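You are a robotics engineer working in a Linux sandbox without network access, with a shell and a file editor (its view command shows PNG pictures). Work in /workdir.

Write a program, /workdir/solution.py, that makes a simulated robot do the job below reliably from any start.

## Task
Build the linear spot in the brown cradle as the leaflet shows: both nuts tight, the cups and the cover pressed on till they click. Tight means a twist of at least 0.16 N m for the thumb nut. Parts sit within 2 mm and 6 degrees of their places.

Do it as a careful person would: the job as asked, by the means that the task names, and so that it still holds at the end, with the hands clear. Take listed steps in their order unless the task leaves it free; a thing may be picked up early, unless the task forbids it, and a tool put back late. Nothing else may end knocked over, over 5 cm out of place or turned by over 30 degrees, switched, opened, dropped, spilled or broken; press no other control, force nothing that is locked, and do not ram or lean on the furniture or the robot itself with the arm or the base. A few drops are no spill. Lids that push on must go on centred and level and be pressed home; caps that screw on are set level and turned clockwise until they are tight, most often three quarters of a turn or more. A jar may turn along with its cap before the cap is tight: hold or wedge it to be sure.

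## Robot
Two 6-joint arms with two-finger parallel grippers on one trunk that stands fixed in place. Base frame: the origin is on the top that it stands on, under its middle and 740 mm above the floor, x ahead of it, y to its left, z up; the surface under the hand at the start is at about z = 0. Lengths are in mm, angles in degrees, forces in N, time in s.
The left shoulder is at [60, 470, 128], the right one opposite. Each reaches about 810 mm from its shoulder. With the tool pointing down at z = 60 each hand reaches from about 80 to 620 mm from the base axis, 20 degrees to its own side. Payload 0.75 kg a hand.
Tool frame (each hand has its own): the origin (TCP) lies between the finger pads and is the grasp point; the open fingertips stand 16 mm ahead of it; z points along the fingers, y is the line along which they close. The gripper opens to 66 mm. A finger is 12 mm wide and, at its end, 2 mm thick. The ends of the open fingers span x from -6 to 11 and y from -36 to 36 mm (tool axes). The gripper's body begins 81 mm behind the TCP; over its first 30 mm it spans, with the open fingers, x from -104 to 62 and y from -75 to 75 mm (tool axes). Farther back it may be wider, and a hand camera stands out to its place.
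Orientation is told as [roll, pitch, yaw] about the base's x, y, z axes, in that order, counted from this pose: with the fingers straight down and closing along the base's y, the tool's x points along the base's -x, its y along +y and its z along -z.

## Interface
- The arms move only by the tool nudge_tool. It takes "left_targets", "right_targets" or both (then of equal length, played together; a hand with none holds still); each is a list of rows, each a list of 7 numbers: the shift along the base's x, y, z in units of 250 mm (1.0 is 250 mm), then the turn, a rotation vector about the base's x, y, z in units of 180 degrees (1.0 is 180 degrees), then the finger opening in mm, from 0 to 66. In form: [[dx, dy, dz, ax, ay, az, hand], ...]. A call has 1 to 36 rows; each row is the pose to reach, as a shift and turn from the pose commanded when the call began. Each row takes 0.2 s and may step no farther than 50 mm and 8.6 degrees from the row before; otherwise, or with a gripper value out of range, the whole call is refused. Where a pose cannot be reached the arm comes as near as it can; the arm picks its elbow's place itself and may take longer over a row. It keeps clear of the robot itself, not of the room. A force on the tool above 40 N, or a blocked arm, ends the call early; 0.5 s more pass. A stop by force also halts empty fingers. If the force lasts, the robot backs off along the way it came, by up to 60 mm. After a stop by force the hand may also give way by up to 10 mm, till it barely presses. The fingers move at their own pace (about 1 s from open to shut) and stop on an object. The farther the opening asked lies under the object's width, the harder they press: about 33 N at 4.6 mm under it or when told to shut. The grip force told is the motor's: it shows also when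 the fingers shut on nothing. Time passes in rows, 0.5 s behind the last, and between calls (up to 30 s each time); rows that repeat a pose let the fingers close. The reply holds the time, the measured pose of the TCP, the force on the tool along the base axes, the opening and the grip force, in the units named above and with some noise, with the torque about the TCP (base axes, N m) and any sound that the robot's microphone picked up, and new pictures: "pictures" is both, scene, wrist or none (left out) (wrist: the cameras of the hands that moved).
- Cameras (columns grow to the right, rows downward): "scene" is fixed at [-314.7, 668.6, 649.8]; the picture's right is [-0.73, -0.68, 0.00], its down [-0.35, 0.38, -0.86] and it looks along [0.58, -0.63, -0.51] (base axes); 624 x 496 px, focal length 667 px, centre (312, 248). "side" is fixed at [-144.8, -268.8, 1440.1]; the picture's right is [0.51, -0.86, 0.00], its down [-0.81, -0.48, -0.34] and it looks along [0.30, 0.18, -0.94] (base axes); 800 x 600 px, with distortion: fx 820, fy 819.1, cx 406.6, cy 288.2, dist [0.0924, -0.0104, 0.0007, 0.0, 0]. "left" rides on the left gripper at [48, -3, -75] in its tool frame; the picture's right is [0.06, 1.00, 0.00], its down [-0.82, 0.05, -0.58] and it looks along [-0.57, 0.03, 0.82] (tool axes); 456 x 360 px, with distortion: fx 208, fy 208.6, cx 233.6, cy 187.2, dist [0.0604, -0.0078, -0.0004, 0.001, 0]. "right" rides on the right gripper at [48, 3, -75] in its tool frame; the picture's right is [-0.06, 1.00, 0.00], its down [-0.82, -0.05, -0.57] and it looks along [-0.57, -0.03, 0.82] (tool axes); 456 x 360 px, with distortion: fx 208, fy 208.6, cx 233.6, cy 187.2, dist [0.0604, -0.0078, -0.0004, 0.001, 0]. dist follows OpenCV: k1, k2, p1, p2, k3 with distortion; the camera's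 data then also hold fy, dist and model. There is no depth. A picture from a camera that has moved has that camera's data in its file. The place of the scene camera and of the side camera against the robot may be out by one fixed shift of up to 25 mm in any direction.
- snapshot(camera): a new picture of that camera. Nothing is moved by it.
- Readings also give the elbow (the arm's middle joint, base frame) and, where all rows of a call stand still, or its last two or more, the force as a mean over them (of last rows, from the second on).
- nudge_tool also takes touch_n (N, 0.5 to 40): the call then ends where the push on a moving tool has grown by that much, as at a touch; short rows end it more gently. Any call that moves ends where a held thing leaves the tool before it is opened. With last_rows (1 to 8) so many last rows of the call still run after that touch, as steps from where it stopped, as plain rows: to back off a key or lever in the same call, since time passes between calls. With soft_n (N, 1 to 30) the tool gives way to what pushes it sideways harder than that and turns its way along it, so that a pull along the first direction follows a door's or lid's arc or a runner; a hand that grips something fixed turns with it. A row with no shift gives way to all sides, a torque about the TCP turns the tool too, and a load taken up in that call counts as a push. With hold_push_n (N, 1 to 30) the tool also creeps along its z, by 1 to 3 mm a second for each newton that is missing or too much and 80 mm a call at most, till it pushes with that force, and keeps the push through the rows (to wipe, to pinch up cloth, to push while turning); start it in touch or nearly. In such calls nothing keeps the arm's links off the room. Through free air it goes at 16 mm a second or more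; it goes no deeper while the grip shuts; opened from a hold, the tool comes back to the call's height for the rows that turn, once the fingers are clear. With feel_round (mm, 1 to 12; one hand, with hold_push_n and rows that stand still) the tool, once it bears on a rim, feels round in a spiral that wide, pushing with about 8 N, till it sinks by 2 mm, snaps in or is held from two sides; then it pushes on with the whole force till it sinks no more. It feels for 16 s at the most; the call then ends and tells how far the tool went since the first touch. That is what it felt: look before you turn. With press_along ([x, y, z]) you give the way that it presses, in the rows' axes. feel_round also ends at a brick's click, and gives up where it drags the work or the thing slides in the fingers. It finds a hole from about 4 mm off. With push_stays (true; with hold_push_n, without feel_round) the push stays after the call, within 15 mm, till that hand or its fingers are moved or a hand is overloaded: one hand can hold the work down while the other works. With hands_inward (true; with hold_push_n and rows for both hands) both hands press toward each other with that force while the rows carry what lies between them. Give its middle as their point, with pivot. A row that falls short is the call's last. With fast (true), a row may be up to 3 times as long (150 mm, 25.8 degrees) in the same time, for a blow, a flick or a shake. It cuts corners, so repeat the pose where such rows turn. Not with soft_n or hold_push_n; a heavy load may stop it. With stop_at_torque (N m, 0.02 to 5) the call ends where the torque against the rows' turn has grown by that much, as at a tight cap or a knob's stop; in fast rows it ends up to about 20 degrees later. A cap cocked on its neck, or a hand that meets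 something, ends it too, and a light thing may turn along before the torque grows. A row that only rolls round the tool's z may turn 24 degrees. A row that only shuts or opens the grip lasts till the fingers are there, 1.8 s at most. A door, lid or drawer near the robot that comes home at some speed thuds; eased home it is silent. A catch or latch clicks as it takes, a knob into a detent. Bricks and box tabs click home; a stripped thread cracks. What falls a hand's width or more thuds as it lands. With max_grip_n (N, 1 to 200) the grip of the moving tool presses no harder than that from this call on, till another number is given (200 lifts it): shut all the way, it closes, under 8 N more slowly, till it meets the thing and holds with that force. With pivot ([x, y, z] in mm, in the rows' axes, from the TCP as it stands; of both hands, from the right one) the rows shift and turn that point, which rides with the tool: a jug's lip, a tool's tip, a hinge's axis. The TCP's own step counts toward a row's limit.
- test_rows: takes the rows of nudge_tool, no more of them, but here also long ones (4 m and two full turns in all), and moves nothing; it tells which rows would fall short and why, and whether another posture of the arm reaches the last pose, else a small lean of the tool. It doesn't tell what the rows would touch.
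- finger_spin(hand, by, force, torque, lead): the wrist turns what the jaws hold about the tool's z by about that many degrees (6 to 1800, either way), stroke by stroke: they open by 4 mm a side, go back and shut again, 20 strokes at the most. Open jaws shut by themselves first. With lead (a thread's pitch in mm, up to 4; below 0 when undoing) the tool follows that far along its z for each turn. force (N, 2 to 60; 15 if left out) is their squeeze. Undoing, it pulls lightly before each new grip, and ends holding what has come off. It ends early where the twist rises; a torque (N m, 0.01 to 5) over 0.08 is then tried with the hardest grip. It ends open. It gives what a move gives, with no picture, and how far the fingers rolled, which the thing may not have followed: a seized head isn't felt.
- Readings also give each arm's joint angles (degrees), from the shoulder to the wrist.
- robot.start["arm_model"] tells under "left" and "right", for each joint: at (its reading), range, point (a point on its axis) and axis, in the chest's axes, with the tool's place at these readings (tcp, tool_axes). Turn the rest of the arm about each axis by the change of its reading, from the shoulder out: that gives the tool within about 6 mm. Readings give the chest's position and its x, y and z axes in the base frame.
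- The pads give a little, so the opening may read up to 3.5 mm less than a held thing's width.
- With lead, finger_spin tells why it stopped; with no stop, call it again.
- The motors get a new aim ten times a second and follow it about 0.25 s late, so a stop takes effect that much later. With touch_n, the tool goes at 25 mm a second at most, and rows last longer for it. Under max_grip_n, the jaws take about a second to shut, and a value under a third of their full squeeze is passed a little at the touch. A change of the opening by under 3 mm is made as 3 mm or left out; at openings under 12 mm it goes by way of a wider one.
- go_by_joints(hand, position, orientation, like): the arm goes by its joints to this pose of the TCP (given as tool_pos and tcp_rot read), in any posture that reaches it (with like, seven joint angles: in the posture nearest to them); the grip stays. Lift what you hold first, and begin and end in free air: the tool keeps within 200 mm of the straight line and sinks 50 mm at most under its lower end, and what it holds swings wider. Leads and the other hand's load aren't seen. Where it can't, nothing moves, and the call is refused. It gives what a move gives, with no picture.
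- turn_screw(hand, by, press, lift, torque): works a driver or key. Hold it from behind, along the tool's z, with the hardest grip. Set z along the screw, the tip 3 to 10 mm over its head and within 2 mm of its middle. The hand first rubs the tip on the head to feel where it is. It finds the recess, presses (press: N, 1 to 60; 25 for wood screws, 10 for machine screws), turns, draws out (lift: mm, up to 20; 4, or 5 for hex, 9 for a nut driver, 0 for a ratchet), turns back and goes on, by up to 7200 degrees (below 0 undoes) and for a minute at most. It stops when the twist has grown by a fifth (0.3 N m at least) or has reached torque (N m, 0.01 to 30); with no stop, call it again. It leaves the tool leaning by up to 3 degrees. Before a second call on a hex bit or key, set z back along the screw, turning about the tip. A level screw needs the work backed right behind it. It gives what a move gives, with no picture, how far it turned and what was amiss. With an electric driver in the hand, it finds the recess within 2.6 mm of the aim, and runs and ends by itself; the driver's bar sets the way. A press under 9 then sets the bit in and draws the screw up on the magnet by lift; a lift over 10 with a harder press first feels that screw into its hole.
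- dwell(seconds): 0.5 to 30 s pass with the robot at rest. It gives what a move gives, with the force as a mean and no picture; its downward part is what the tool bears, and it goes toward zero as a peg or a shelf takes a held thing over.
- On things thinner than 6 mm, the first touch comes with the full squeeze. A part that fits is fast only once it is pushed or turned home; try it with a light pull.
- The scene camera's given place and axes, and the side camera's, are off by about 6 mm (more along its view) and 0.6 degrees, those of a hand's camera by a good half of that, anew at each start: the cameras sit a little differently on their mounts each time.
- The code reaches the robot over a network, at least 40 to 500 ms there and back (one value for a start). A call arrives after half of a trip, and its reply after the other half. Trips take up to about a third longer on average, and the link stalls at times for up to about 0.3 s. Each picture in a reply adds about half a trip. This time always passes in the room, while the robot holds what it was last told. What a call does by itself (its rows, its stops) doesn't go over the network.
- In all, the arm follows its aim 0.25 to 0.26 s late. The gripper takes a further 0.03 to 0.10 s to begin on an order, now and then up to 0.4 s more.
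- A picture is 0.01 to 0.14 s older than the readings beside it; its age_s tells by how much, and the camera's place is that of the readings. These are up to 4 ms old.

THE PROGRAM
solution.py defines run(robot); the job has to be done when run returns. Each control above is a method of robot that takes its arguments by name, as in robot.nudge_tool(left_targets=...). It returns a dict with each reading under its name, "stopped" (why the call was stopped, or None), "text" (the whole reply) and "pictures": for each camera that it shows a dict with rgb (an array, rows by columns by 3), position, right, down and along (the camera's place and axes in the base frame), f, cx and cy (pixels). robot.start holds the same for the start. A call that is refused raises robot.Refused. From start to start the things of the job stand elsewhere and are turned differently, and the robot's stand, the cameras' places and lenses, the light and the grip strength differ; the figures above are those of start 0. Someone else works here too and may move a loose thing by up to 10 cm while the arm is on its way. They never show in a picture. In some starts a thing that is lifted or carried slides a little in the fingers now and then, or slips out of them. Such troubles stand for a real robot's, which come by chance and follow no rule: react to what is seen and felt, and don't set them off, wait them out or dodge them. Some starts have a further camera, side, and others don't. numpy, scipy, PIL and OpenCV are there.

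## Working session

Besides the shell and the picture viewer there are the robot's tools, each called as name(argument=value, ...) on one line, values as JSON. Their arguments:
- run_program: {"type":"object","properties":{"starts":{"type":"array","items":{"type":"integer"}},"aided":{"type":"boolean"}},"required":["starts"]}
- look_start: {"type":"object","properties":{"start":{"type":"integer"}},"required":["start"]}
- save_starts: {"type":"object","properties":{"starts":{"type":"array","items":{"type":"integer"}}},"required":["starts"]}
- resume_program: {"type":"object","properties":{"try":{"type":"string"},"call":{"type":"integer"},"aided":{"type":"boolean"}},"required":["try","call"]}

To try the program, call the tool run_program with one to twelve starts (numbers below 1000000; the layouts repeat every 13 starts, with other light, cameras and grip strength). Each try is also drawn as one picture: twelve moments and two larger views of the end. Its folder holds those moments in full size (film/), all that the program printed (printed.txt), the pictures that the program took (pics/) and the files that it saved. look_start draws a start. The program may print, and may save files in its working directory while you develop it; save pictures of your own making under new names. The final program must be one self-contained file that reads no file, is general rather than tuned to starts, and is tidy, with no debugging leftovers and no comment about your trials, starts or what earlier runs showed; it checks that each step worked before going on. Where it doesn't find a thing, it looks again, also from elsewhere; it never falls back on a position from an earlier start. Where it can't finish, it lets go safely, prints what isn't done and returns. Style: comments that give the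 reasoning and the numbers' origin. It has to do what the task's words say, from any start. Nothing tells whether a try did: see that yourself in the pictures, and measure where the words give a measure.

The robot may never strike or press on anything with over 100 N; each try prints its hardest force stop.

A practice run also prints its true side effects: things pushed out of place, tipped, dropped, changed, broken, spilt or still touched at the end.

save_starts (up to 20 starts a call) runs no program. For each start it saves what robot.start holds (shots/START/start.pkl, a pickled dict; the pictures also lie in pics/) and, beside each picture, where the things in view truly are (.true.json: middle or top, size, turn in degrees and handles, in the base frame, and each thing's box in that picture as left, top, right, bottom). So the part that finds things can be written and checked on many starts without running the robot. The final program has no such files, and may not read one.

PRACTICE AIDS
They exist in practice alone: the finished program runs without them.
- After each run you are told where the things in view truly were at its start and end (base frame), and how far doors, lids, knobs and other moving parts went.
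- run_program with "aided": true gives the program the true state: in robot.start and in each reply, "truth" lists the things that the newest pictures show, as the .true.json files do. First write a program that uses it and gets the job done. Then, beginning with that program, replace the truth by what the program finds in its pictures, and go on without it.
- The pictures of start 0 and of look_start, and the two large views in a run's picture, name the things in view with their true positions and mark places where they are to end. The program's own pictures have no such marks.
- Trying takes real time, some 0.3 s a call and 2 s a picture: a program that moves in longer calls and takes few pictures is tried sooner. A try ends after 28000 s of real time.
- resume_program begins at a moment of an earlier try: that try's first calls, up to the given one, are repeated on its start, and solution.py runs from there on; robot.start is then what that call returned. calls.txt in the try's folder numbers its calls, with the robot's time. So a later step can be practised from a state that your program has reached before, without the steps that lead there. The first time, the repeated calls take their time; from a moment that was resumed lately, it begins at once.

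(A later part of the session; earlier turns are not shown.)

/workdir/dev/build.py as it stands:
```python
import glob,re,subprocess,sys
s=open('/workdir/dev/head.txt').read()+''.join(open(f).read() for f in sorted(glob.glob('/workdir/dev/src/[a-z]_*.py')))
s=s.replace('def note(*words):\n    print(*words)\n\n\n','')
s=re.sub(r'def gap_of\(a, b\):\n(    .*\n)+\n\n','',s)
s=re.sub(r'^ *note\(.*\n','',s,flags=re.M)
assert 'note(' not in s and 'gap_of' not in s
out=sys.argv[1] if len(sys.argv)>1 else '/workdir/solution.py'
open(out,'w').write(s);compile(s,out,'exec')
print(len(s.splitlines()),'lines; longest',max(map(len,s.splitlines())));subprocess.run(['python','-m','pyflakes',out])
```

```bash
cd /workdir/dev; python build.py; cp ../solution.py old/tidy_063.py; for d in ../runs/063_start*; do echo "== $(basename $d) shoves $(( $(grep -c shoved $d/out.txt)/3 ))"; grep -h "^TROUBLE" $d/out.txt; done; sed -n '/^CLIP/,$p' ../runs/063_start78/out.txt | grep -v "aligned\|real\|CHECKP" | cut -c1-150 | head -70
```

```text
2176 lines; longest 120
== 063_start78 shoves 0
TROUBLE 1095 the clip does not go on
TROUBLE 1181 the clip does not go on
TROUBLE 1263 the clip does not go on
TROUBLE 1350 the clip does not go on
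TROUBLE 1436 the clip does not go on
TROUBLE 1516 the clip does not go on
TROUBLE 1601 the clip does not go on
== 063_start79 shoves 0
TROUBLE 420 the nut is not where it was
== 063_start80 shoves 0
TROUBLE 758 the lens is not where it was
== 063_start81 shoves 1
== 063_start82 shoves 0
== 063_start83 shoves 0
TROUBLE 832 the cup is not where it was
== 063_start84 shoves 0
== 063_start85 shoves 0
== 063_start86 shoves 0
TROUBLE 150 the bar is not where it was
== 063_start87 shoves 0
TROUBLE 1108 the cover is not where it was
== 063_start88 shoves 0
TROUBLE 842 right hand out of reach, approached as far as the arm can
== 063_start89 shoves 0
TROUBLE 918 the cup did not click
TROUBLE 1038 the cup did not click
TROUBLE 1070 the cup is not seated
TROUBLE 1119 the cup did not click
TROUBLE 1151 the cup is not seated
CLIP 1021 2365 right True 0.4 [ 286.95 -375.02   -0.08] [ 332.24 -139.12   25.  ] tilt 5 9.0
  refit clip [ 0.13 -0.02 -0.02  0.11  0.15  0.05] 0.98 50
  refit clip [-0.18  0.27 -0.13  0.04  0.06 -0.04] 1.0 54
  at grasp [ 0.37  1.04  0.49 -1.31  0.17  0.03]
  in hand [-0.03 -1.75 -0.06  0.04  0.07 -0.46] 0.99 36 21.4
  in hand [-0.19 -0.01 -0.15  0.03  0.3  -0.02] 1.0 36 21.4
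  in hand [-0.01 -0.13  0.03 -0.39  0.49 -0.06] 1.0 35 21.4
  measured [-0.73 -0.24  0.28  0.08  0.24  0.11] 1.0 off [-2.48  1.54  6.33  0.61  0.77  0.13]
  settled 1045 [0.45 0.38 0.2 ]
  measured [ 0.11 -0.01 -0.09 -0.07  0.03 -0.04] 0.99 off [-0.35  0.34  6.19  0.29  0.32 -0.3 ]
  settled 1049 [ 0.   -0.11  0.19]
  lowered to 34.5 1054 [-1.4   0.12 -1.03 -0.19 -0.07  0.05] [0.4, 1.6, 1.4]
  lowered to 34.5 1058 [-2.06  0.05 -0.86 -0.23  0.01 -0.06] [2.1, 1.7, 4.7]
  in hand [ 0.59  0.15 -0.05 -0.38  0.24 -0.01] 1.0 32 21.4
  measured [-0.17 -0.29  0.09 -0.11 -0.03 -0.09] 1.0 off [-1.61  1.88  6.27  0.33  0.67  0.14]
  settled 1063 [-0.57 -0.24  0.24]
  measured [-0.32 -0.45  0.17  0.1  -0.06 -0.  ] 1.0 off [-1.42  0.85  6.21  0.27  0.48 -0.27]
  settled 1067 [ 0.27 -0.09 -0.05]
  lowered to 34.5 1072 [-1.6  -0.   -0.63 -0.24 -0.19 -0.2 ] [0.2, 2.8, 1.5]
  lowered to 34.5 1076 [-2.16 -0.38 -0.59 -0.27 -0.2  -0.11] [0.7, 1.7, 2.7]
  in hand [ 0.49  0.72 -0.28 -0.21 -0.03  0.24] 1.0 32 21.4
  measured [-0.28 -0.54  0.02 -0.02 -0.05 -0.08] 1.0 off [-2.84  1.99  8.19  0.76  0.85 -0.03]
  settled 1081 [-0.08 -0.57 -0.05]
  measured [ 0.08  0.03 -0.06 -0.02  0.02 -0.03] 0.98 off [-1.57  1.05  7.46  0.53  0.6  -0.02]
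  settled 1085 [ 0.22 -0.11  0.03]
  lowered to 34.5 1090 [-1.54  0.8  -0.91 -0.14 -0.19 -0.09] [1.4, 2.7, 2.6]
  lowered to 34.5 1094 [-1.86  0.34 -1.02 -0.21 -0.16  0.01] [0.3, 0.9, 2.2]
TROUBLE 1095 the clip does not go on
  in hand [ 0.01  0.55 -0.19 -0.02  0.03  0.41] 1.0 32 21.4
  lowered to -1.648479670149404 1104 [-0.02 -0.09  0.19 -0.76 -0.09 -0.18] [0.9, 0.3, 1.4]
CLIP 1109 2568 right True 0.4 [ 287.09 -374.93   -0.15] [ 332.24 -139.12   25.  ] tilt 5 9.0
  refit clip [ 0.32 -0.43 -0.18  0.11  0.15  0.09] 1.0 54
  refit clip [ 0.08  0.03 -0.09  0.04  0.13  0.09] 1.0 54
  at grasp [-0.41  0.39 -0.64 -0.08 -0.17 -0.03]
  in hand [ 0.13 -0.65 -0.14  0.44  0.12  0.51] 1.0 34 21.4
  in hand [-0.11  0.03 -0.15  0.08 -0.01 -0.08] 1.0 34 21.4
  in hand [ 0.09 -0.08  0.17 -0.18  0.51 -0.22] 1.0 34 21.4
  measured [-0.29 -0.37  0.15 -0.09  0.07 -0.09] 1.0 off [-1.47 -0.74  4.68  0.07  0.54 -0.22]
  settled 1131 [-0.72 -0.06 -0.13]
  measured [-0.31 -0.15  0.18 -0.   -0.09 -0.01] 1.0 off [-1.14  1.21  5.11  0.61  0.34  0.1 ]
  settled 1134 [-0.14  0.18 -0.03]
  lowered to 34.5 1139 [-0.52  0.27 -0.78 -0.17 -0.41 -0.12] [1.0, 0.5, 1.3]
  lowered to 34.5 1144 [-2.24  0.61 -0.67 -0.12 -0.17 -0.07] [2.6, 4.0, 3.7]
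  in hand [ 0.64  0.49 -0.11 -0.48  0.42  0.22] 1.0 34 21.4
  measured [-0.46 -0.66  0.13 -0.11 -0.21  0.07] 1.0 off [-2.28 -0.05  6.04  0.25  0.53 -0.08]
  settled 1149 [-0.03  0.04  0.03]
  measured [-0.    0.13  0.02 -0.02 -0.    0.01] 1.0 off [-0.86  0.92  6.1   0.52  0.19 -0.01]
  settled 1150 [-0.16  0.04 -0.03]
  lowered to 34.5 1155 [-1.07  0.95 -0.65 -0.07 -0.42  0.03] [0.2, -0.2, 0.8]
  lowered to 34.5 1159 [-2.34 -0.15 -0.69 -0.19 -0.32  0.32] [0.7, 1.8, 1.7]
  in hand [ 0.54  0.39 -0.12 -0.32 -0.04  0.3 ] 1.0 34 21.4
  measured [-0.89 -0.55 -0.13  0.11  0.12 -0.17] 1.0 off [-2.55  0.68  6.33  0.61  0.76 -0.16]
  settled 1165 [ 0.19  0.64 -0.15]
  measured [ 0.09 -0.03 -0.06  0.02  0.02  0.02] 1.0 off [-0.18  0.55  6.09  0.63  0.22  0.14]
  settled 1170 [-0.39 -0.19 -0.1 ]
  lowered to 34.5 1176 [-1.72  0.12 -0.99  0.06 -0.2   0.15] [1.1, 1.8, 1.5]
  lowered to 34.5 1180 [-3.03 -0.13 -0.95  0.12  0.01  0.07] [1.6, 2.9, 3.9]
TROUBLE 1181 the clip does not go on
  in hand [ 0.27  0.7  -0.48  0.23 -0.04  0.13] 1.0 34 21.4
  lowered to -1.777026715609939 1190 [ 0.28 -0.29 -0.39 -0.6  -0.22 -0.18] [-0.8, -0.2, 0.8]
CLIP 1195 2755 right True 0.4 [ 286.55 -375.72   -0.28] [ 332.24 -139.12   25.  ] tilt 5 9.0
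  refit clip [ 0.53 -0.28 -0.08  0.06  0.13 -0.35] 1.0 51
  refit clip [-0.08  0.19 -0.16  0.02  0.12 -0.01] 1.0 54
  at grasp [ 0.06  0.95  0.51 -0.39  0.12 -0.09]
  in hand [-0.11 -1.08  0.12  0.19  0.06  0.3 ] 1.0 33 21.4
  in hand [-0.13 -0.04 -0.05 -0.    0.32 -0.12] 1.0 32 21.4
  in hand [ 0.06 -0.03  0.23 -0.09  0.62 -0.25] 1.0 32 21.4
  measured [-0.65 -0.39  0.18  0.04  0.21 -0.03] 0.98 off [-2.54  0.62  6.51  0.53  0.9  -0.18]
  settled 1217 [ 0.34  0.81 -0.13]
  measured [ 0.03 -0.22 -0.04  0.03  0.05 -0.03] 1.0 off [-0.15  0.28  6.58  0.51  0.36  0.08]
python3.13: No module named pyflakes
```

```bash
cd /workdir; ls; ls runs | tail -20
```

```text
dev
pics
runs
shots
solution.py
start0
055_start77
056_start77
057_start77
058_start77
059_start77
060_start77
061_start77
062_start77
063_start78
063_start79
063_start80
063_start81
063_start82
063_start83
063_start84
063_start85
063_start86
063_start87
063_start88
063_start89
```

```bash
cd /workdir/dev; cat src/i_job.py
```

```text
# --------------------------------------------------------------------------------------
# The job.
# --------------------------------------------------------------------------------------
# In the leaflet's order. `places` run along the cradle. The rest are heights of the underside: when
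# seated; at the gates, where the part meets something that it has to pass; and where it is let go.
Step = collections.namedtuple('Step', 'places seat gates let_go')
STEPS = {'sink': Step((0,), 10.0, (18.0,), 8.5), 'bar': Step((0,), 40.0, (64.0,), 39.0),
         'strip': Step((0,), 44.0, (64.0,), 43.0), 'carrier': Step((0,), 46.0, (64.0,), 44.6),
         'nut': Step(STUDS, 54.0, (64.0,), 56.6), 'lens': Step(CELLS, 48.0, (54.0,), 48.6),
         'cup': Step(CELLS, 54.0, (62.6,), 62.8), 'clip': Step(TABS, 25.0, (39.5,), 25.0),
         'cover': Step((0,), 36.3, (68.0, 51.0, 44.0), 37.0)}
# These stand 1.5 mm proud till they snap; the cover more while one of its ends rests on a layer.
PRESSED = {'cup': 1.5, 'cover': 4.5}
LOADS = {'sink': 3.0, 'bar': 2.0, 'carrier': 0.4, 'cover': 0.6}         # N, from the arm's sag
HOVER = 6.0
TIGHT = 0.16 + 0.065                # N m: the task's figure, and the wrist's friction as a free nut shows it
# Radius about the shoulder, tilt and azimuths whose pictures cover an arm's half of the table.
SURVEY = ((175, -22, (20, -20, -60, -100)), (260, 0, (-85, -35, 15)),
          (390, 0, (5, -35, -75)), (470, 15, (-65, -35, -5)))
SWINGS = (0, 12, -12)                                       # degrees by which a repeated sweep is turned
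CAMERA_DOUBT = spread(0.4, 0.12)                            # what calibration leaves
STACK_DOUBT = spread((0.8, 0.8, 0.05), (0.02, 0.02, 0.3))   # the play in the cradle


def note(*words):
    print(*words)


def gap_of(a, b):
    twist = to_twist(inverse(b) @ a)
    return np.r_[twist[:3], twist[3:] / DEG]


def levelled(pose, height):
    return lying(*pose[:2, 3], yaw_of(pose), height)


def at_rest(pose):
    """A shadow can make a flat part seem 3 degrees askew, which would keep one finger off the table.
    What seems nearly level is level; a part that lies half on the rails slopes by 3.5 degrees or more."""
    if abs(pose[2, 0]) > 1.5 * DEG or pose[2, 2] < math.cos(5 * DEG):
        return pose
    return levelled(pose, pose[2, 3] * (pose[2, 3] > 3))


class Job:
    def __init__(self, robot):
        self.link = Link(robot)
        self.arms = [Arm(self.link, side) for side in ('left', 'right')]
        self.arms[0].other, self.arms[1].other = self.arms[::-1]
        self.room = Room(self.arms)
        self.source = None              # where the part in hand was taken from
        self.first_hold = None          # and how it lay in the fingers then
        self.last_seen = {}             # kind: where a part went missing
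        self.searches = 0

    @property
    def cradle(self):
        return self.room.fixed[0].pose

    # ---- Moving about ----
    @staticmethod
    def parking(arm):
        return arm.from_polar([0, 250, 190, 0, 0, 0])

    def travel(self, arm, goal, opening=None):
        if arm.lost:
            arm.rise()
        arm.follow(self.room.route(arm, goal, opening or arm.opening), opening)

    def park(self, arm):
        if np.linalg.norm(arm.tool[:3, 3] - self.parking(arm)[:3, 3]) > 20:
            self.travel(arm, self.parking(arm))

    # ---- Looking ----
    def sweep(self, arm, swing):
        """At 200 mm the hand passes over everything, the leaflet included."""
        pictures = []
        for radius, tilt, azimuths in SURVEY:
            for azimuth in (np.array(azimuths) + swing) * DEG * arm.sign:
                place = arm.shoulder[:2] + radius * np.array([math.cos(azimuth), math.sin(azimuth)])
                self.travel(arm, hand_pose((*place, 200), azimuth, tilt * DEG), 66)
                pictures.append(arm.look())
        self.park(arm)
        return pictures

    def study_cradle(self, arm, seed):
        """Pictures of the cradle with the wrist bent many ways, which tells its joints' errors apart."""
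        random, poses, solids = np.random.default_rng(seed), [], self.room.solids()
        for _ in range(3000):
            tool = hand_pose((0, 0, 0), -arm.sign * random.uniform(-50, 170) * DEG,
                             random.uniform(-10, 35) * DEG, random.uniform(-20, 20) * DEG)
            target = carry(self.cradle, (arm.sign * np.sign(self.cradle[1, 0]) * random.uniform(0, 100), 15, PLATE_TOP))
            tool[:3, 3] = target - carry(tool @ arm.mount, unit((0, -0.35, 1)) * random.uniform(160, 240))
            # Uncalibrated, the hand may be 25 mm off, and the tallest part has 54.
            if (len(poses) < 10 and tool[2, 3] > 95 and arm.strain(tool, 6) < math.inf
                    and self.room.clearance(solids, [tool], hand_balls(66))[0] > 50):
                poses.append(tool)
        pictures = []
        for tool in sorted(poses, key=lambda pose: arm.polar(pose)[5]):
            self.travel(arm, tool)
            pictures.append(arm.look())
        self.park(arm)
        return pictures

    def without_leaflet(self, pictures):
        """Its white and its drawings would pass for parts."""
        board = [(0, y, z) for y in np.linspace(-211, 211, 30) for z in np.linspace(0, 298, 20)]
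        for picture in pictures:
            picture.mask(carry(inverse(picture.pose) @ self.room.fixed[1].pose, board), 3)
        return pictures

    def take_stock(self, pictures, missing=None):
        """The distinct kinds go first and rule out their places for the others."""
        top, self.room.loose = TopView(self.without_leaflet(pictures)), []
        for kind in ('strip', 'bar', 'cover', 'carrier', 'sink', 'nut', 'clip', 'cup', 'lens'):
            if self.goals(kind):
                self.room.loose += top.parts(kind, len(self.goals(kind)), self.room.solids(), kind == missing)
        note('stock', [(thing.kind, round(thing.score, 2), *map(round, thing.pose[:3, 3])) for thing in self.room.loose], len(self.room.loose))

    def find_cradle(self):
        """Finds it and calibrates both arms on it, if need be anew from other places. Gives the
        pictures. A sound calibration finds nine in ten of its edges."""
        for attempt, swing in enumerate(SWINGS):
            pictures = []
            for arm in self.arms:
                arm.errors[:] = 0
                own = self.sweep(arm, swing)
                arm.table_colour = np.median([np.median(picture.rgb[picture.clear], 0) for picture in own], 0)
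                pictures += own
            top = TopView(pictures)
            for pose in top.cradles():
                self.room.fixed = [Thing('cradle', pose), Thing('leaflet', top.leaflet())]
                for index, arm in enumerate(self.arms):
                    pictures += self.study_cradle(arm, 2 * attempt + index)
                if calibrate(self.arms, pictures, self.room.fixed[0]) > 0.8:
                    return pictures
        self.room.fixed = []
        raise Trouble('the cradle is not to be seen')

    def survey(self):
        for arm in self.arms:
            arm.reset(self.parking(arm))
        pictures = self.find_cradle()
        cradle, leaflet = self.room.fixed
        leaflet.pose = Fit(views_of(pictures, leaflet.pose, 20), leaflet.shape, TopView(pictures).leaflet(),
                           spread(5, 2), (7, 4, 2)).pose
        rails = Thing('rails', cradle.pose)
        self.room.fixed.append(rails)
        self.take_stock(pictures)
        # The parts that lie flat on the table spread the calibration over all of it.
        sightings = [(picture, cradle, cradle.shape) for picture in pictures]
        for thing in self.room.loose:
            if thing.kind not in ('bar', 'strip', 'sink') and abs(thing.pose[2, 3]) < 6:
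                thing.pose = levelled(thing.pose, 0.0)
                sightings += [(picture, thing, thing.shape) for picture, _ in views_of(pictures, thing.pose)]
        adjust(self.arms, sightings, (4, 2.5, 1.5, 1.5))
        note('calibration', cradle.pose[:2, 3], yaw_of(cradle.pose) / DEG)
        rails.pose = cradle.pose
        for thing in self.room.loose:
            thing.pose = Fit(views_of(pictures, thing.pose), thing.shape, thing.pose, spread(2, 1), (3, 1.5, 1.5)).pose

    def lose(self, thing):
        self.room.loose.remove(thing)
        self.last_seen[thing.kind] = thing.pose[:3, 3] * (1, 1, 0)

    def look_round(self, place, distance, slant):
        """Pictures of a place from three sides, by the nearer arm."""
        arm, pictures = min(self.arms, key=lambda arm: np.linalg.norm(arm.shoulder - place)), []
        self.park(arm.other)
        inward = lying(0, 0, math.atan2(*(arm.shoulder - place)[1::-1]))
        for way in ((slant, -slant, 1), (0.6 * slant, 0, 1), (slant, slant, 1)):
            tool = self.room.viewpoint(arm, place, [carry(inward, way)], distance, seed=self.searches)
            if tool is not None:
                self.travel(arm, tool, 66)
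                pictures.append(arm.look())
        return self.without_leaflet(pictures)

    def examine(self, thing):
        """Which way up a round part lies shows only from near by, and with its height taken as known.
        Tells whether the part is there."""
        if thing.kind not in ROUND:
            return True
        x, y, z = carry(thing.pose, (0, 0, SIZES[thing.kind][2] / 2))
        place = shift(x, y, min(LANDINGS, key=lambda level: abs(z - 10.5 - level)))
        pictures = self.look_round(place[:3, 3] + 7 * UP, 140, 0.8)
        seen = likeliest(pictures, thing.kind, place @ lies_of(thing.kind), spread((2, 2, 0.4), (1, 1, 10)),
                         self.room.solids(thing))
        note('  examined', self.link.robot.n, round(seen.score, 2), seen.pose[:3, 3], 'axis', seen.pose[:3, 2], 'was', thing.pose[:3, 2])
        if seen.score > 0.62:
            thing.pose = seen.pose
        return seen.score > 0.62

    def search(self, kind):
        """Looks for a part round where it went missing; else over the whole table."""
        self.searches += 1
        if kind in self.last_seen:
            place = self.last_seen.pop(kind)
            top = TopView(self.look_round(place, 240, 0.5), place[:2] - 190, place[:2] + 190)
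            for thing in top.parts(kind, 1, self.room.solids(), True):
                note('  found', self.link.robot.n, round(thing.score, 2), thing.pose[:3, 3], thing.pose[:3, 2], 'near', place)
                self.room.loose.append(thing)
                if self.examine(thing):
                    return
        for arm in self.arms:
            self.park(arm)
        swing = SWINGS[self.searches % 3]
        self.take_stock([picture for arm in self.arms for picture in self.sweep(arm, swing)], kind)
        found = [thing for thing in self.room.loose if thing.kind == kind]
        if not found:
            raise Trouble('no %s is to be seen' % kind)
        for thing in found:
            self.examine(thing)

    def aligned(self, views, things, near, doubt):
        """The rigid motion that brings some things to where the views show them."""
        frame = shift(near)
        shape = Shape().join(gather(things, 1.0), inverse(frame))
        cover = gather([thing for thing in self.room.things() if thing not in things])
        fit = Fit(views, shape, frame, doubt, (1.5 + 3 * doubt[0, 0] ** 0.5, 1.5, 1.5), cover)
        note('    aligned', [thing.kind for thing in things][:1], gap_of(fit.pose, frame), round(fit.score, 2), round(fit.count))
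        return fit.pose @ inverse(frame)

    def steadied(self, picture, near, on_stack=True):
        """A view whose camera pose is corrected by where it shows the cradle and what is built on it."""
        camera = picture.pose
        for things, doubt in ((self.room.fixed[:1], CAMERA_DOUBT), (self.room.built * on_stack, STACK_DOUBT)):
            if things:
                camera = inverse(self.aligned([(picture, camera)], things, near, doubt)) @ camera
        return picture, camera

    def follow_stack(self, pictures, near):
        """The assembly can slide in the cradle, and the carrier on the studs."""
        views = [self.steadied(picture, near, False) for picture in pictures]
        upper = [thing for thing in self.room.built if thing.kind in ('carrier', 'lens', 'cup')]
        for things, doubt in ((self.room.built, 2 * STACK_DOUBT), (upper, STACK_DOUBT / 4)):
            if things:
                motion = self.aligned(views, things, near, doubt)
                for thing in things:
                    thing.pose = levelled(motion @ thing.pose, thing.pose[2, 3])

    # ---- Taking ----
    def take(self, thing, transfer):
        arm, width = transfer.arm, span(thing.kind, inverse(transfer.grasp))
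        thing.pose = at_rest(transfer.source)
        self.park(arm.other)
        self.travel(arm, shift(0, 0, APPROACH) @ thing.pose @ transfer.grasp, min(66, width + 30))
        self.refit(thing, arm.look(), spread((1.5, 1.5, 0.5), (0.5, 0.5, 2)))
        arm.grip(width + 2 * transfer.gap)
        arm.go(shift(0, 0, 6) @ thing.pose @ transfer.grasp, step=10)
        self.refit(thing, arm.look(), spread((0.7, 0.7, 0.4), (0.4, 0.4, 1)))
        tool = thing.pose @ transfer.grasp
        arm.settle(tool, TIP, 1.0, 2 * DEG)
        # The fingertips ride over the thinnest parts unless they are pressed onto the table.
        on_table = thing.kind in ('bar', 'strip') and thing.pose[2, 3] < 5
        short = arm.lower(tool, TIP, -1.5 * on_table, 2.0)
        arm.relax(9.0 * on_table)
        note('  at grasp', gap_of(arm.tool, tool))
        if short > 4 or abs(arm.grip(0) - width + 1.0) > 3.2:
            self.lose(thing)
            raise Trouble('the fingers did not close on the ' + thing.kind)
        if on_table:
            arm.relax()
        arm.held, arm.hold, arm.load = thing, inverse(arm.tool) @ thing.pose, LOADS.get(thing.kind, 0.1)
        self.source = thing.pose
        self.in_hand(arm, spread((0.5, 2, 0.5), (1, 0.5, 2)), lifted=False)
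        self.first_hold = arm.hold
        arm.rise()
        self.in_hand(arm, spread(0.7, 1))

    def refit(self, thing, picture, doubt):
        along = turn('z', yaw_of(thing.pose))
        guesses = [shift(carry(along, (x, y, 0))) @ thing.pose for x in (0, -4, 4) for y in (0, -4, 4)]
        fit = best_fit([(picture, picture.pose)], thing.shape, guesses, within(thing.pose, doubt),
                       gather(self.room.things(thing)))
        note('  refit', thing.kind, gap_of(fit.pose, thing.pose), round(fit.score, 2), round(fit.count))
        if fit.score < 0.48:
            self.lose(thing)
            raise Trouble('the %s is not where it was' % thing.kind)
        thing.pose = fit.pose

    def in_hand(self, arm, doubt, lifted=True):
        """Finds the part in the fingers. Once lifted it can slide along the pads, and a long one
        can turn between them."""
        picture = arm.look()
        pitches = (0, -4, 4, -9, 9, -15, 15) if is_long(arm.held.kind) else (0,)
< truncated lines 289-413 >
...link.robot.n, arm.tool[:3, 3] - tool[:3, 3])
        if abs(arm.grip(0) - SIZES['nut'][1]) > 3:
            raise Trouble('the nut is not between the fingers')

    def tighten(self, arm, seat):
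        """Turns on in steps of 3 degrees, and gives the highest torque. The pads slip at a reading of
        0.25 to 0.35 N m and would then walk off the nut, so it is taken anew instead."""
        best = 0.0
        for roll in np.array([0, -30, 20, -50]) * DEG:
            self.regrip(arm, seat, roll)
            torques = []
            while len(torques) < 8 and max(torques, default=0) < 0.3:
                torques.append(arm.roll(roll + 3 * DEG * (len(torques) + 1), 1.5 * DEG))
            note('   torques', torques)
            arm.relax()
            best = max(best, *torques)
            if not TIGHT < best < 0.28:
                break
        return best

    def screw_down(self, arm, seat):
        """About six turns of 1 mm, in strokes of 240 degrees."""
        for _ in range(18):
            try:
                arm.roll(120 * DEG, 7.5 * DEG, stop_at_torque=0.1)
                note('   stroke', self.link.reply[arm.side + '_wrist_torque'][2], arm.tool[:3, 3] - seat[:3, 3])
            except Trouble:
                if self.tighten(arm, seat) > TIGHT:
                    arm.grip(SIZES['nut'][1] + 9)
                    return arm.rise()
            else:
                arm.relax()
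                self.regrip(arm, seat, -120 * DEG)
        raise Trouble('the nut does not get tight')

    def upright_over(self, top, headings):
        """A leaning hand would bear on one side only: the arm and pose that stand best on a place."""
        options = [(arm.strain(shift(0, 0, APPROACH) @ tool, 2) + tilt, arm, tool)
                   for arm in self.arms for heading in headings for tilt in (3, 7, 11, 15)
                   for tool in [hand_pose(top, heading, tilt * DEG) @ shift(-TIP)]]
        return min(options, key=lambda option: option[0])[1:]

    def shove(self, thing):
        """Ledges inside the cover's ends clear the layers by 1 mm, which is also the layers' play. An end
        that stays high has landed on one, and drops when the free cover is pushed its way; a level
        cover rests on the cups, and is pushed toward the middle. Shut fingers do that 8 mm under
        the top's edge, aiming 4 mm beyond the touch: about 3 N."""
        goal, rise = self.place_of(thing), thing.misfit[2, 2] - thing.misfit[0, 2]
        way = goal[:3, 0] * math.copysign(1, rise if abs(rise) > 1.4 else -thing.misfit[1, 0])
        end = carry(goal, (0, 0, 31.5)) - way * SIZES['cover'][0] / 2
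        arm, tool = self.upright_over(end, yaw_of(goal) + np.array([90, -90]) * DEG)
        beside = shift(-14 * way) @ tool
        self.park(arm.other)
        self.travel(arm, shift(0, 0, APPROACH) @ beside, 0)
        for pose, step in ((beside, 6), (tool, 1.5), (beside, 4)):
            arm.go(pose, step=step)
            note('  shoved', arm.side, way, carry(arm.tool, TIP) - end, self.link.reply[arm.side + '_wrist_force'])
        arm.rise()

    def press(self, thing):
        """Both fingertips press till it snaps: on the cover beside its middle hole, and in a cup
        as a wedge, which centres itself 6 mm deep where fingertips on the rim would tip it."""
        goal = self.place_of(thing)
        if thing.kind == 'cup':
            top, opening, depths, turns = (0, 0, 21), 11, (3, 10), np.arange(0, 360, 15)
        else:
            top, opening, depths, turns = (16, 0, 39.2), 28, (-4, 3), np.array([0, 180])
        arm, tool = self.upright_over(carry(goal, top), yaw_of(goal) + turns * DEG)
        self.park(arm.other)
        self.travel(arm, shift(0, 0, APPROACH) @ tool, 66)
        picture, camera = self.steadied(arm.look(), goal[:3, 3])
        seen = Fit([(picture, camera)], thing.shape, thing.pose, spread((1, 1, 0.2), 0.2),
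                   cover=gather(self.room.things(thing))).pose
        note('  now at', gap_of(seen, thing.pose))
        tool = picture.pose @ inverse(camera) @ shift(np.r_[seen[:2, 3] - goal[:2, 3], 0]) @ tool
        arm.go(shift(0, 0, 7) @ tool, opening, step=6)
        arm.settle(tool, TIP, 0.5, 5 * DEG)
        snaps = self.link.snaps
        with contextlib.suppress(Trouble):
            depth = -arm.lower(tool, TIP, -9, 3.0)
            note('  touch', arm.side, depth, gap_of(arm.tool, tool), arm.width, math.degrees(math.acos(-tool[2, 2])))
            if depths[0] < depth < depths[1]:
                arm.push(TIP)
        # Also after a stop the wedge is drawn together, or it would take the cup along.
        arm.grip(opening - 4)
        arm.rise()
        if self.link.snaps == snaps:
            self.check_seat(thing, [arm], PRESSED[thing.kind])
            thing.presses += 1
            if thing.kind == 'cover' and thing.presses % 4 == 0:
                self.loosen(thing)
            raise Trouble('the %s did not click' % thing.kind)
        return arm

    def loosen(self, thing):
        """The part is to be taken off and set on anew."""
        self.room.set_on.remove(thing)
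        self.room.loose.append(thing)

    def inspections(self, thing, goal, lookers):
        """Pictures of a place, first from where the hands are, then from the side by each arm."""
        for looker in lookers:
            looker.grip(66)
        yield [looker.look() for looker in lookers]
        across, middle = self.cradle[:3, 1], carry(goal, (0, 0, SIZES[thing.kind][2] / 2))
        for arm in (lookers[-1], lookers[-1].other):
            self.park(arm.other)
            tool = self.room.viewpoint(arm, middle, (UP + across, UP - across), 170 if is_long(thing.kind) else 135)
            if tool is not None:
                self.travel(arm, tool, 66)
                yield [arm.look()]

    def check_seat(self, thing, lookers, proud=0.0):
        """Finds a part at its place, or up to so many mm over it. Heights are judged poorly from
        above, so only after the views from the side does it count as loose again."""
        goal, fits = self.place_of(thing), []
        tilts, slides = ((0, -2, 2, -5, 5), (0, -4, 4)) if is_long(thing.kind) else ((0,), (0,))
        guesses = [goal @ shift(x, 0, z) @ turn('y', tilt * DEG) for z in (0, 4, 8) for tilt in tilts for x in slides]
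        ends = [(end * SIZES[thing.kind][0] / 2, 0, 0) for end in (-1, 0, 1)]
        thing.pose = goal
        for pictures in self.inspections(thing, goal, lookers):
            views = [self.steadied(picture, goal[:3, 3]) for picture in pictures]
            fit = best_fit(views, thing.shape, guesses, spread(1.5, 1.5), gather(self.room.things(thing)))
            off = carry(inverse(goal) @ fit.pose, ends)
            note('  seat', thing.kind, self.link.robot.n, gap_of(fit.pose, goal), round(fit.score, 2), round(fit.count))
            if fit.score > 0.5 and np.hypot(*off[1, :2]) < 3.0 and off[:, 2].max() < 3.0 + proud:
                thing.pose = levelled(fit.pose, goal[2, 3] + min(proud, 1.5))
                thing.misfit = off
                return pictures
            fits.append(fit)
        fit = max(fits, key=lambda fit: fit.score)
        thing.pose = fit.pose
        self.loosen(thing)
        if fit.score < 0.6:
            self.lose(thing)
        raise Trouble('the %s is not seated' % thing.kind)

    def accept(self, thing, lookers):
        pictures = self.check_seat(thing, lookers)
        self.room.set_on.remove(thing)
        self.room.built.append(thing)
        self.follow_stack(pictures, thing.pose[:3, 3])
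        note('  sink at', gap_of(self.room.built[0].pose, self.cradle)[[0, 1, 5]])

    # ---- The order of work ----
    def places(self, kind):
        step, base = STEPS[kind], self.cradle
        for thing in self.room.built:
            if thing.kind == 'sink' or (thing.kind == 'carrier' and kind in ('lens', 'cup')):
                base = thing.pose
        return [levelled(base, step.seat) @ lying(x, 0, math.pi * (x < 0)) for x in step.places]

    def place_of(self, thing):
        return min(self.places(thing.kind), key=lambda place: math.dist(place[:2, 3], thing.pose[:2, 3]))

    def goals(self, kind):
        """The places that are still free for a kind of part."""
        taken = [thing.pose[:2, 3] for thing in self.room.built + self.room.set_on if thing.kind == kind]
        return [goal for goal in self.places(kind) if all(math.dist(goal[:2, 3], place) > 12 for place in taken)]

    def is_done(self, kind):
        return sum(thing.kind == kind for thing in self.room.built) == len(STEPS[kind].places)

    def choose(self, kind):
        """Pairs the loose parts with the free places so that few need a second hand. A part that
        lies on the assembly goes first."""
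        things, goals = [thing for thing in self.room.loose if thing.kind == kind], self.goals(kind)
        for thing in things:
            if thing.has_fallen:
                transfer = (kind in ROUND and self.room.righting(thing, 80)) or self.room.righting(thing, 60)
                if transfer is None:
                    self.lose(thing)
                    raise Trouble('neither arm can set the %s upright' % kind)
                return thing, transfer, False
        things = [thing for thing in things if thing.pose[2, 3] > 20] or things
        rise = STEPS[kind].gates[0] - STEPS[kind].seat + HOVER + 12
        table = self.room.transfers(things, goals, rise)
        costs = np.array([[min(transfer.cost, 40) if transfer else 50 for transfer in row] for row in table])
        row, column = min(zip(*linear_sum_assignment(costs)), key=lambda pair: costs[pair])
        # At a cost of 10 the arm is stretched out or leans far; two easy transfers are safer.
        detour = self.room.detour(things[row], goals[column], rise) if costs[row, column] > 10 else None
        if detour and detour.cost + 6 < costs[row, column]:
            return things[row], detour, False
        if table[row][column] is None:
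            self.lose(things[row])
            raise Trouble('neither arm can bring the %s to its place' % kind)
        return things[row], table[row][column], True

    def bring(self, kind):
        """Sets one part on its place, or brings it within the other arm's reach."""
        if not any(thing.kind == kind for thing in self.room.loose):
            self.search(kind)
        thing, transfer, direct = self.choose(kind)
        arm = transfer.arm
        note(kind.upper(), self.link.robot.n, round(self.link.reply['t']), arm.side, direct, round(transfer.cost, 1), thing.pose[:3, 3], transfer.goal[:3, 3], 'tilt', round(math.degrees(math.acos(-transfer.grasp[2, 2]))), transfer.gap)
        self.room.failed.append(transfer.source @ transfer.grasp)
        self.take(thing, transfer)
        self.room.failed.pop()
        if not direct:
            return self.set_down(arm, transfer.goal)
        lookers = self.insert(arm, transfer.goal)
        self.room.loose.remove(thing)
        self.room.set_on.append(thing)
        if kind == 'nut':
            thing.pose, arm.held, arm.load = transfer.goal, None, 0.0
            self.screw_down(arm, transfer.goal)
        else:
            self.release(arm)
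        if kind in PRESSED:
            self.follow_stack(self.check_seat(thing, lookers, PRESSED[kind]), thing.pose[:3, 3])
        else:
            self.accept(thing, lookers)

    def fasten(self, thing):
        """Presses a part home, or takes up one whose fitting was broken off."""
        goal = self.place_of(thing)
        arm = min(self.arms, key=lambda arm: math.dist(arm.shoulder, goal[:3, 3]))
        if thing.kind == 'cover' and thing.misfit[:, 2].max() > 2.6:     # 1.5 mm if free, 4 on the bar
            self.shove(thing)
        if thing.kind in PRESSED:
            arm = self.press(thing)
        elif thing.kind == 'nut':
            self.check_seat(thing, [arm], 7.0)
            self.park(arm.other)
            self.travel(arm, hand_pose(carry(goal, (0, 0, 40 + TIP[2])), arm.polar(goal)[0]), 66)
            self.regrip(arm, goal, -120 * DEG)
            self.screw_down(arm, goal)
        self.accept(thing, [arm])

    def advance(self, kind):
        """All cups are set on before the first is pressed: a jolt could throw a bare lens out of its cell."""
        if self.goals(kind):
            self.bring(kind)
        else:
            self.fasten(self.room.set_on[0])

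    def put_back(self, arm):
        """A part that is still held goes to where it lay, or to a free place if that was on the assembly."""
        arm.rise()
        self.set_down(arm, self.source if self.source[2, 3] < 20 else self.room.free_spots(arm.held)[0])

    def put_down(self, arm):
        """However it lies in the fingers, lowers it till it meets the table at the nearest free place."""
        spot = self.room.free_spots(arm.held, arm.tool[:3, 3])[0]
        tool = shift(spot[:3, 3] - (arm.tool @ arm.hold)[:3, 3]) @ arm.tool
        self.travel(arm, shift(0, 0, 20) @ tool)
        self.bring_down(arm)

    @staticmethod
    def bring_down(arm):
        arm.lower(shift(0, 0, -(arm.tool @ arm.hold)[2, 3]) @ arm.tool, TIP, -3, 3.0, 0.0)
        arm.relax()

    def recover(self):
        """Leaves both hands empty and clear of the work. Nothing is let go in the air."""
        for arm in self.arms:
            for rid_of in (self.put_back, self.put_down, self.bring_down):
                if arm.held is not None and arm.holds():
                    with contextlib.suppress(Trouble):
                        rid_of(arm)
                        break
            if arm.held is not None:
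                arm.held.pose = arm.tool @ arm.hold
                self.lose(arm.held)
                arm.held, arm.load = None, 0.0
            if arm.tool[2, 3] < 110:
                with contextlib.suppress(Trouble):
                    arm.grip(arm.width + 8)
                    arm.rise()

    def build(self):
        self.survey()
        for kind in STEPS:
            self.finish(kind)

    def finish(self, kind):
        """Each part may need a second hand, a press and a second try, and a few more turns are spare."""
        reason = None
        for _ in range(4 * len(STEPS[kind].places) + 6):
            try:
                self.advance(kind)
            except Trouble as trouble:
                note('TROUBLE', self.link.robot.n, trouble)
                reason = trouble
                self.recover()
            if self.is_done(kind):
                return
        raise Trouble('the %s could not be fitted (%s)' % (kind, reason))


def run(robot):
    job = Job(robot)
    try:
        job.build()
        print('The spot is built.')
    except Trouble as trouble:
        missing = [kind for kind in STEPS if not job.is_done(kind)]
        print('Stopped: %s. Not done: %s.' % (trouble, ', '.join(missing)))
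    for arm in job.arms:
        with contextlib.suppress(Trouble):
            job.park(arm)
```

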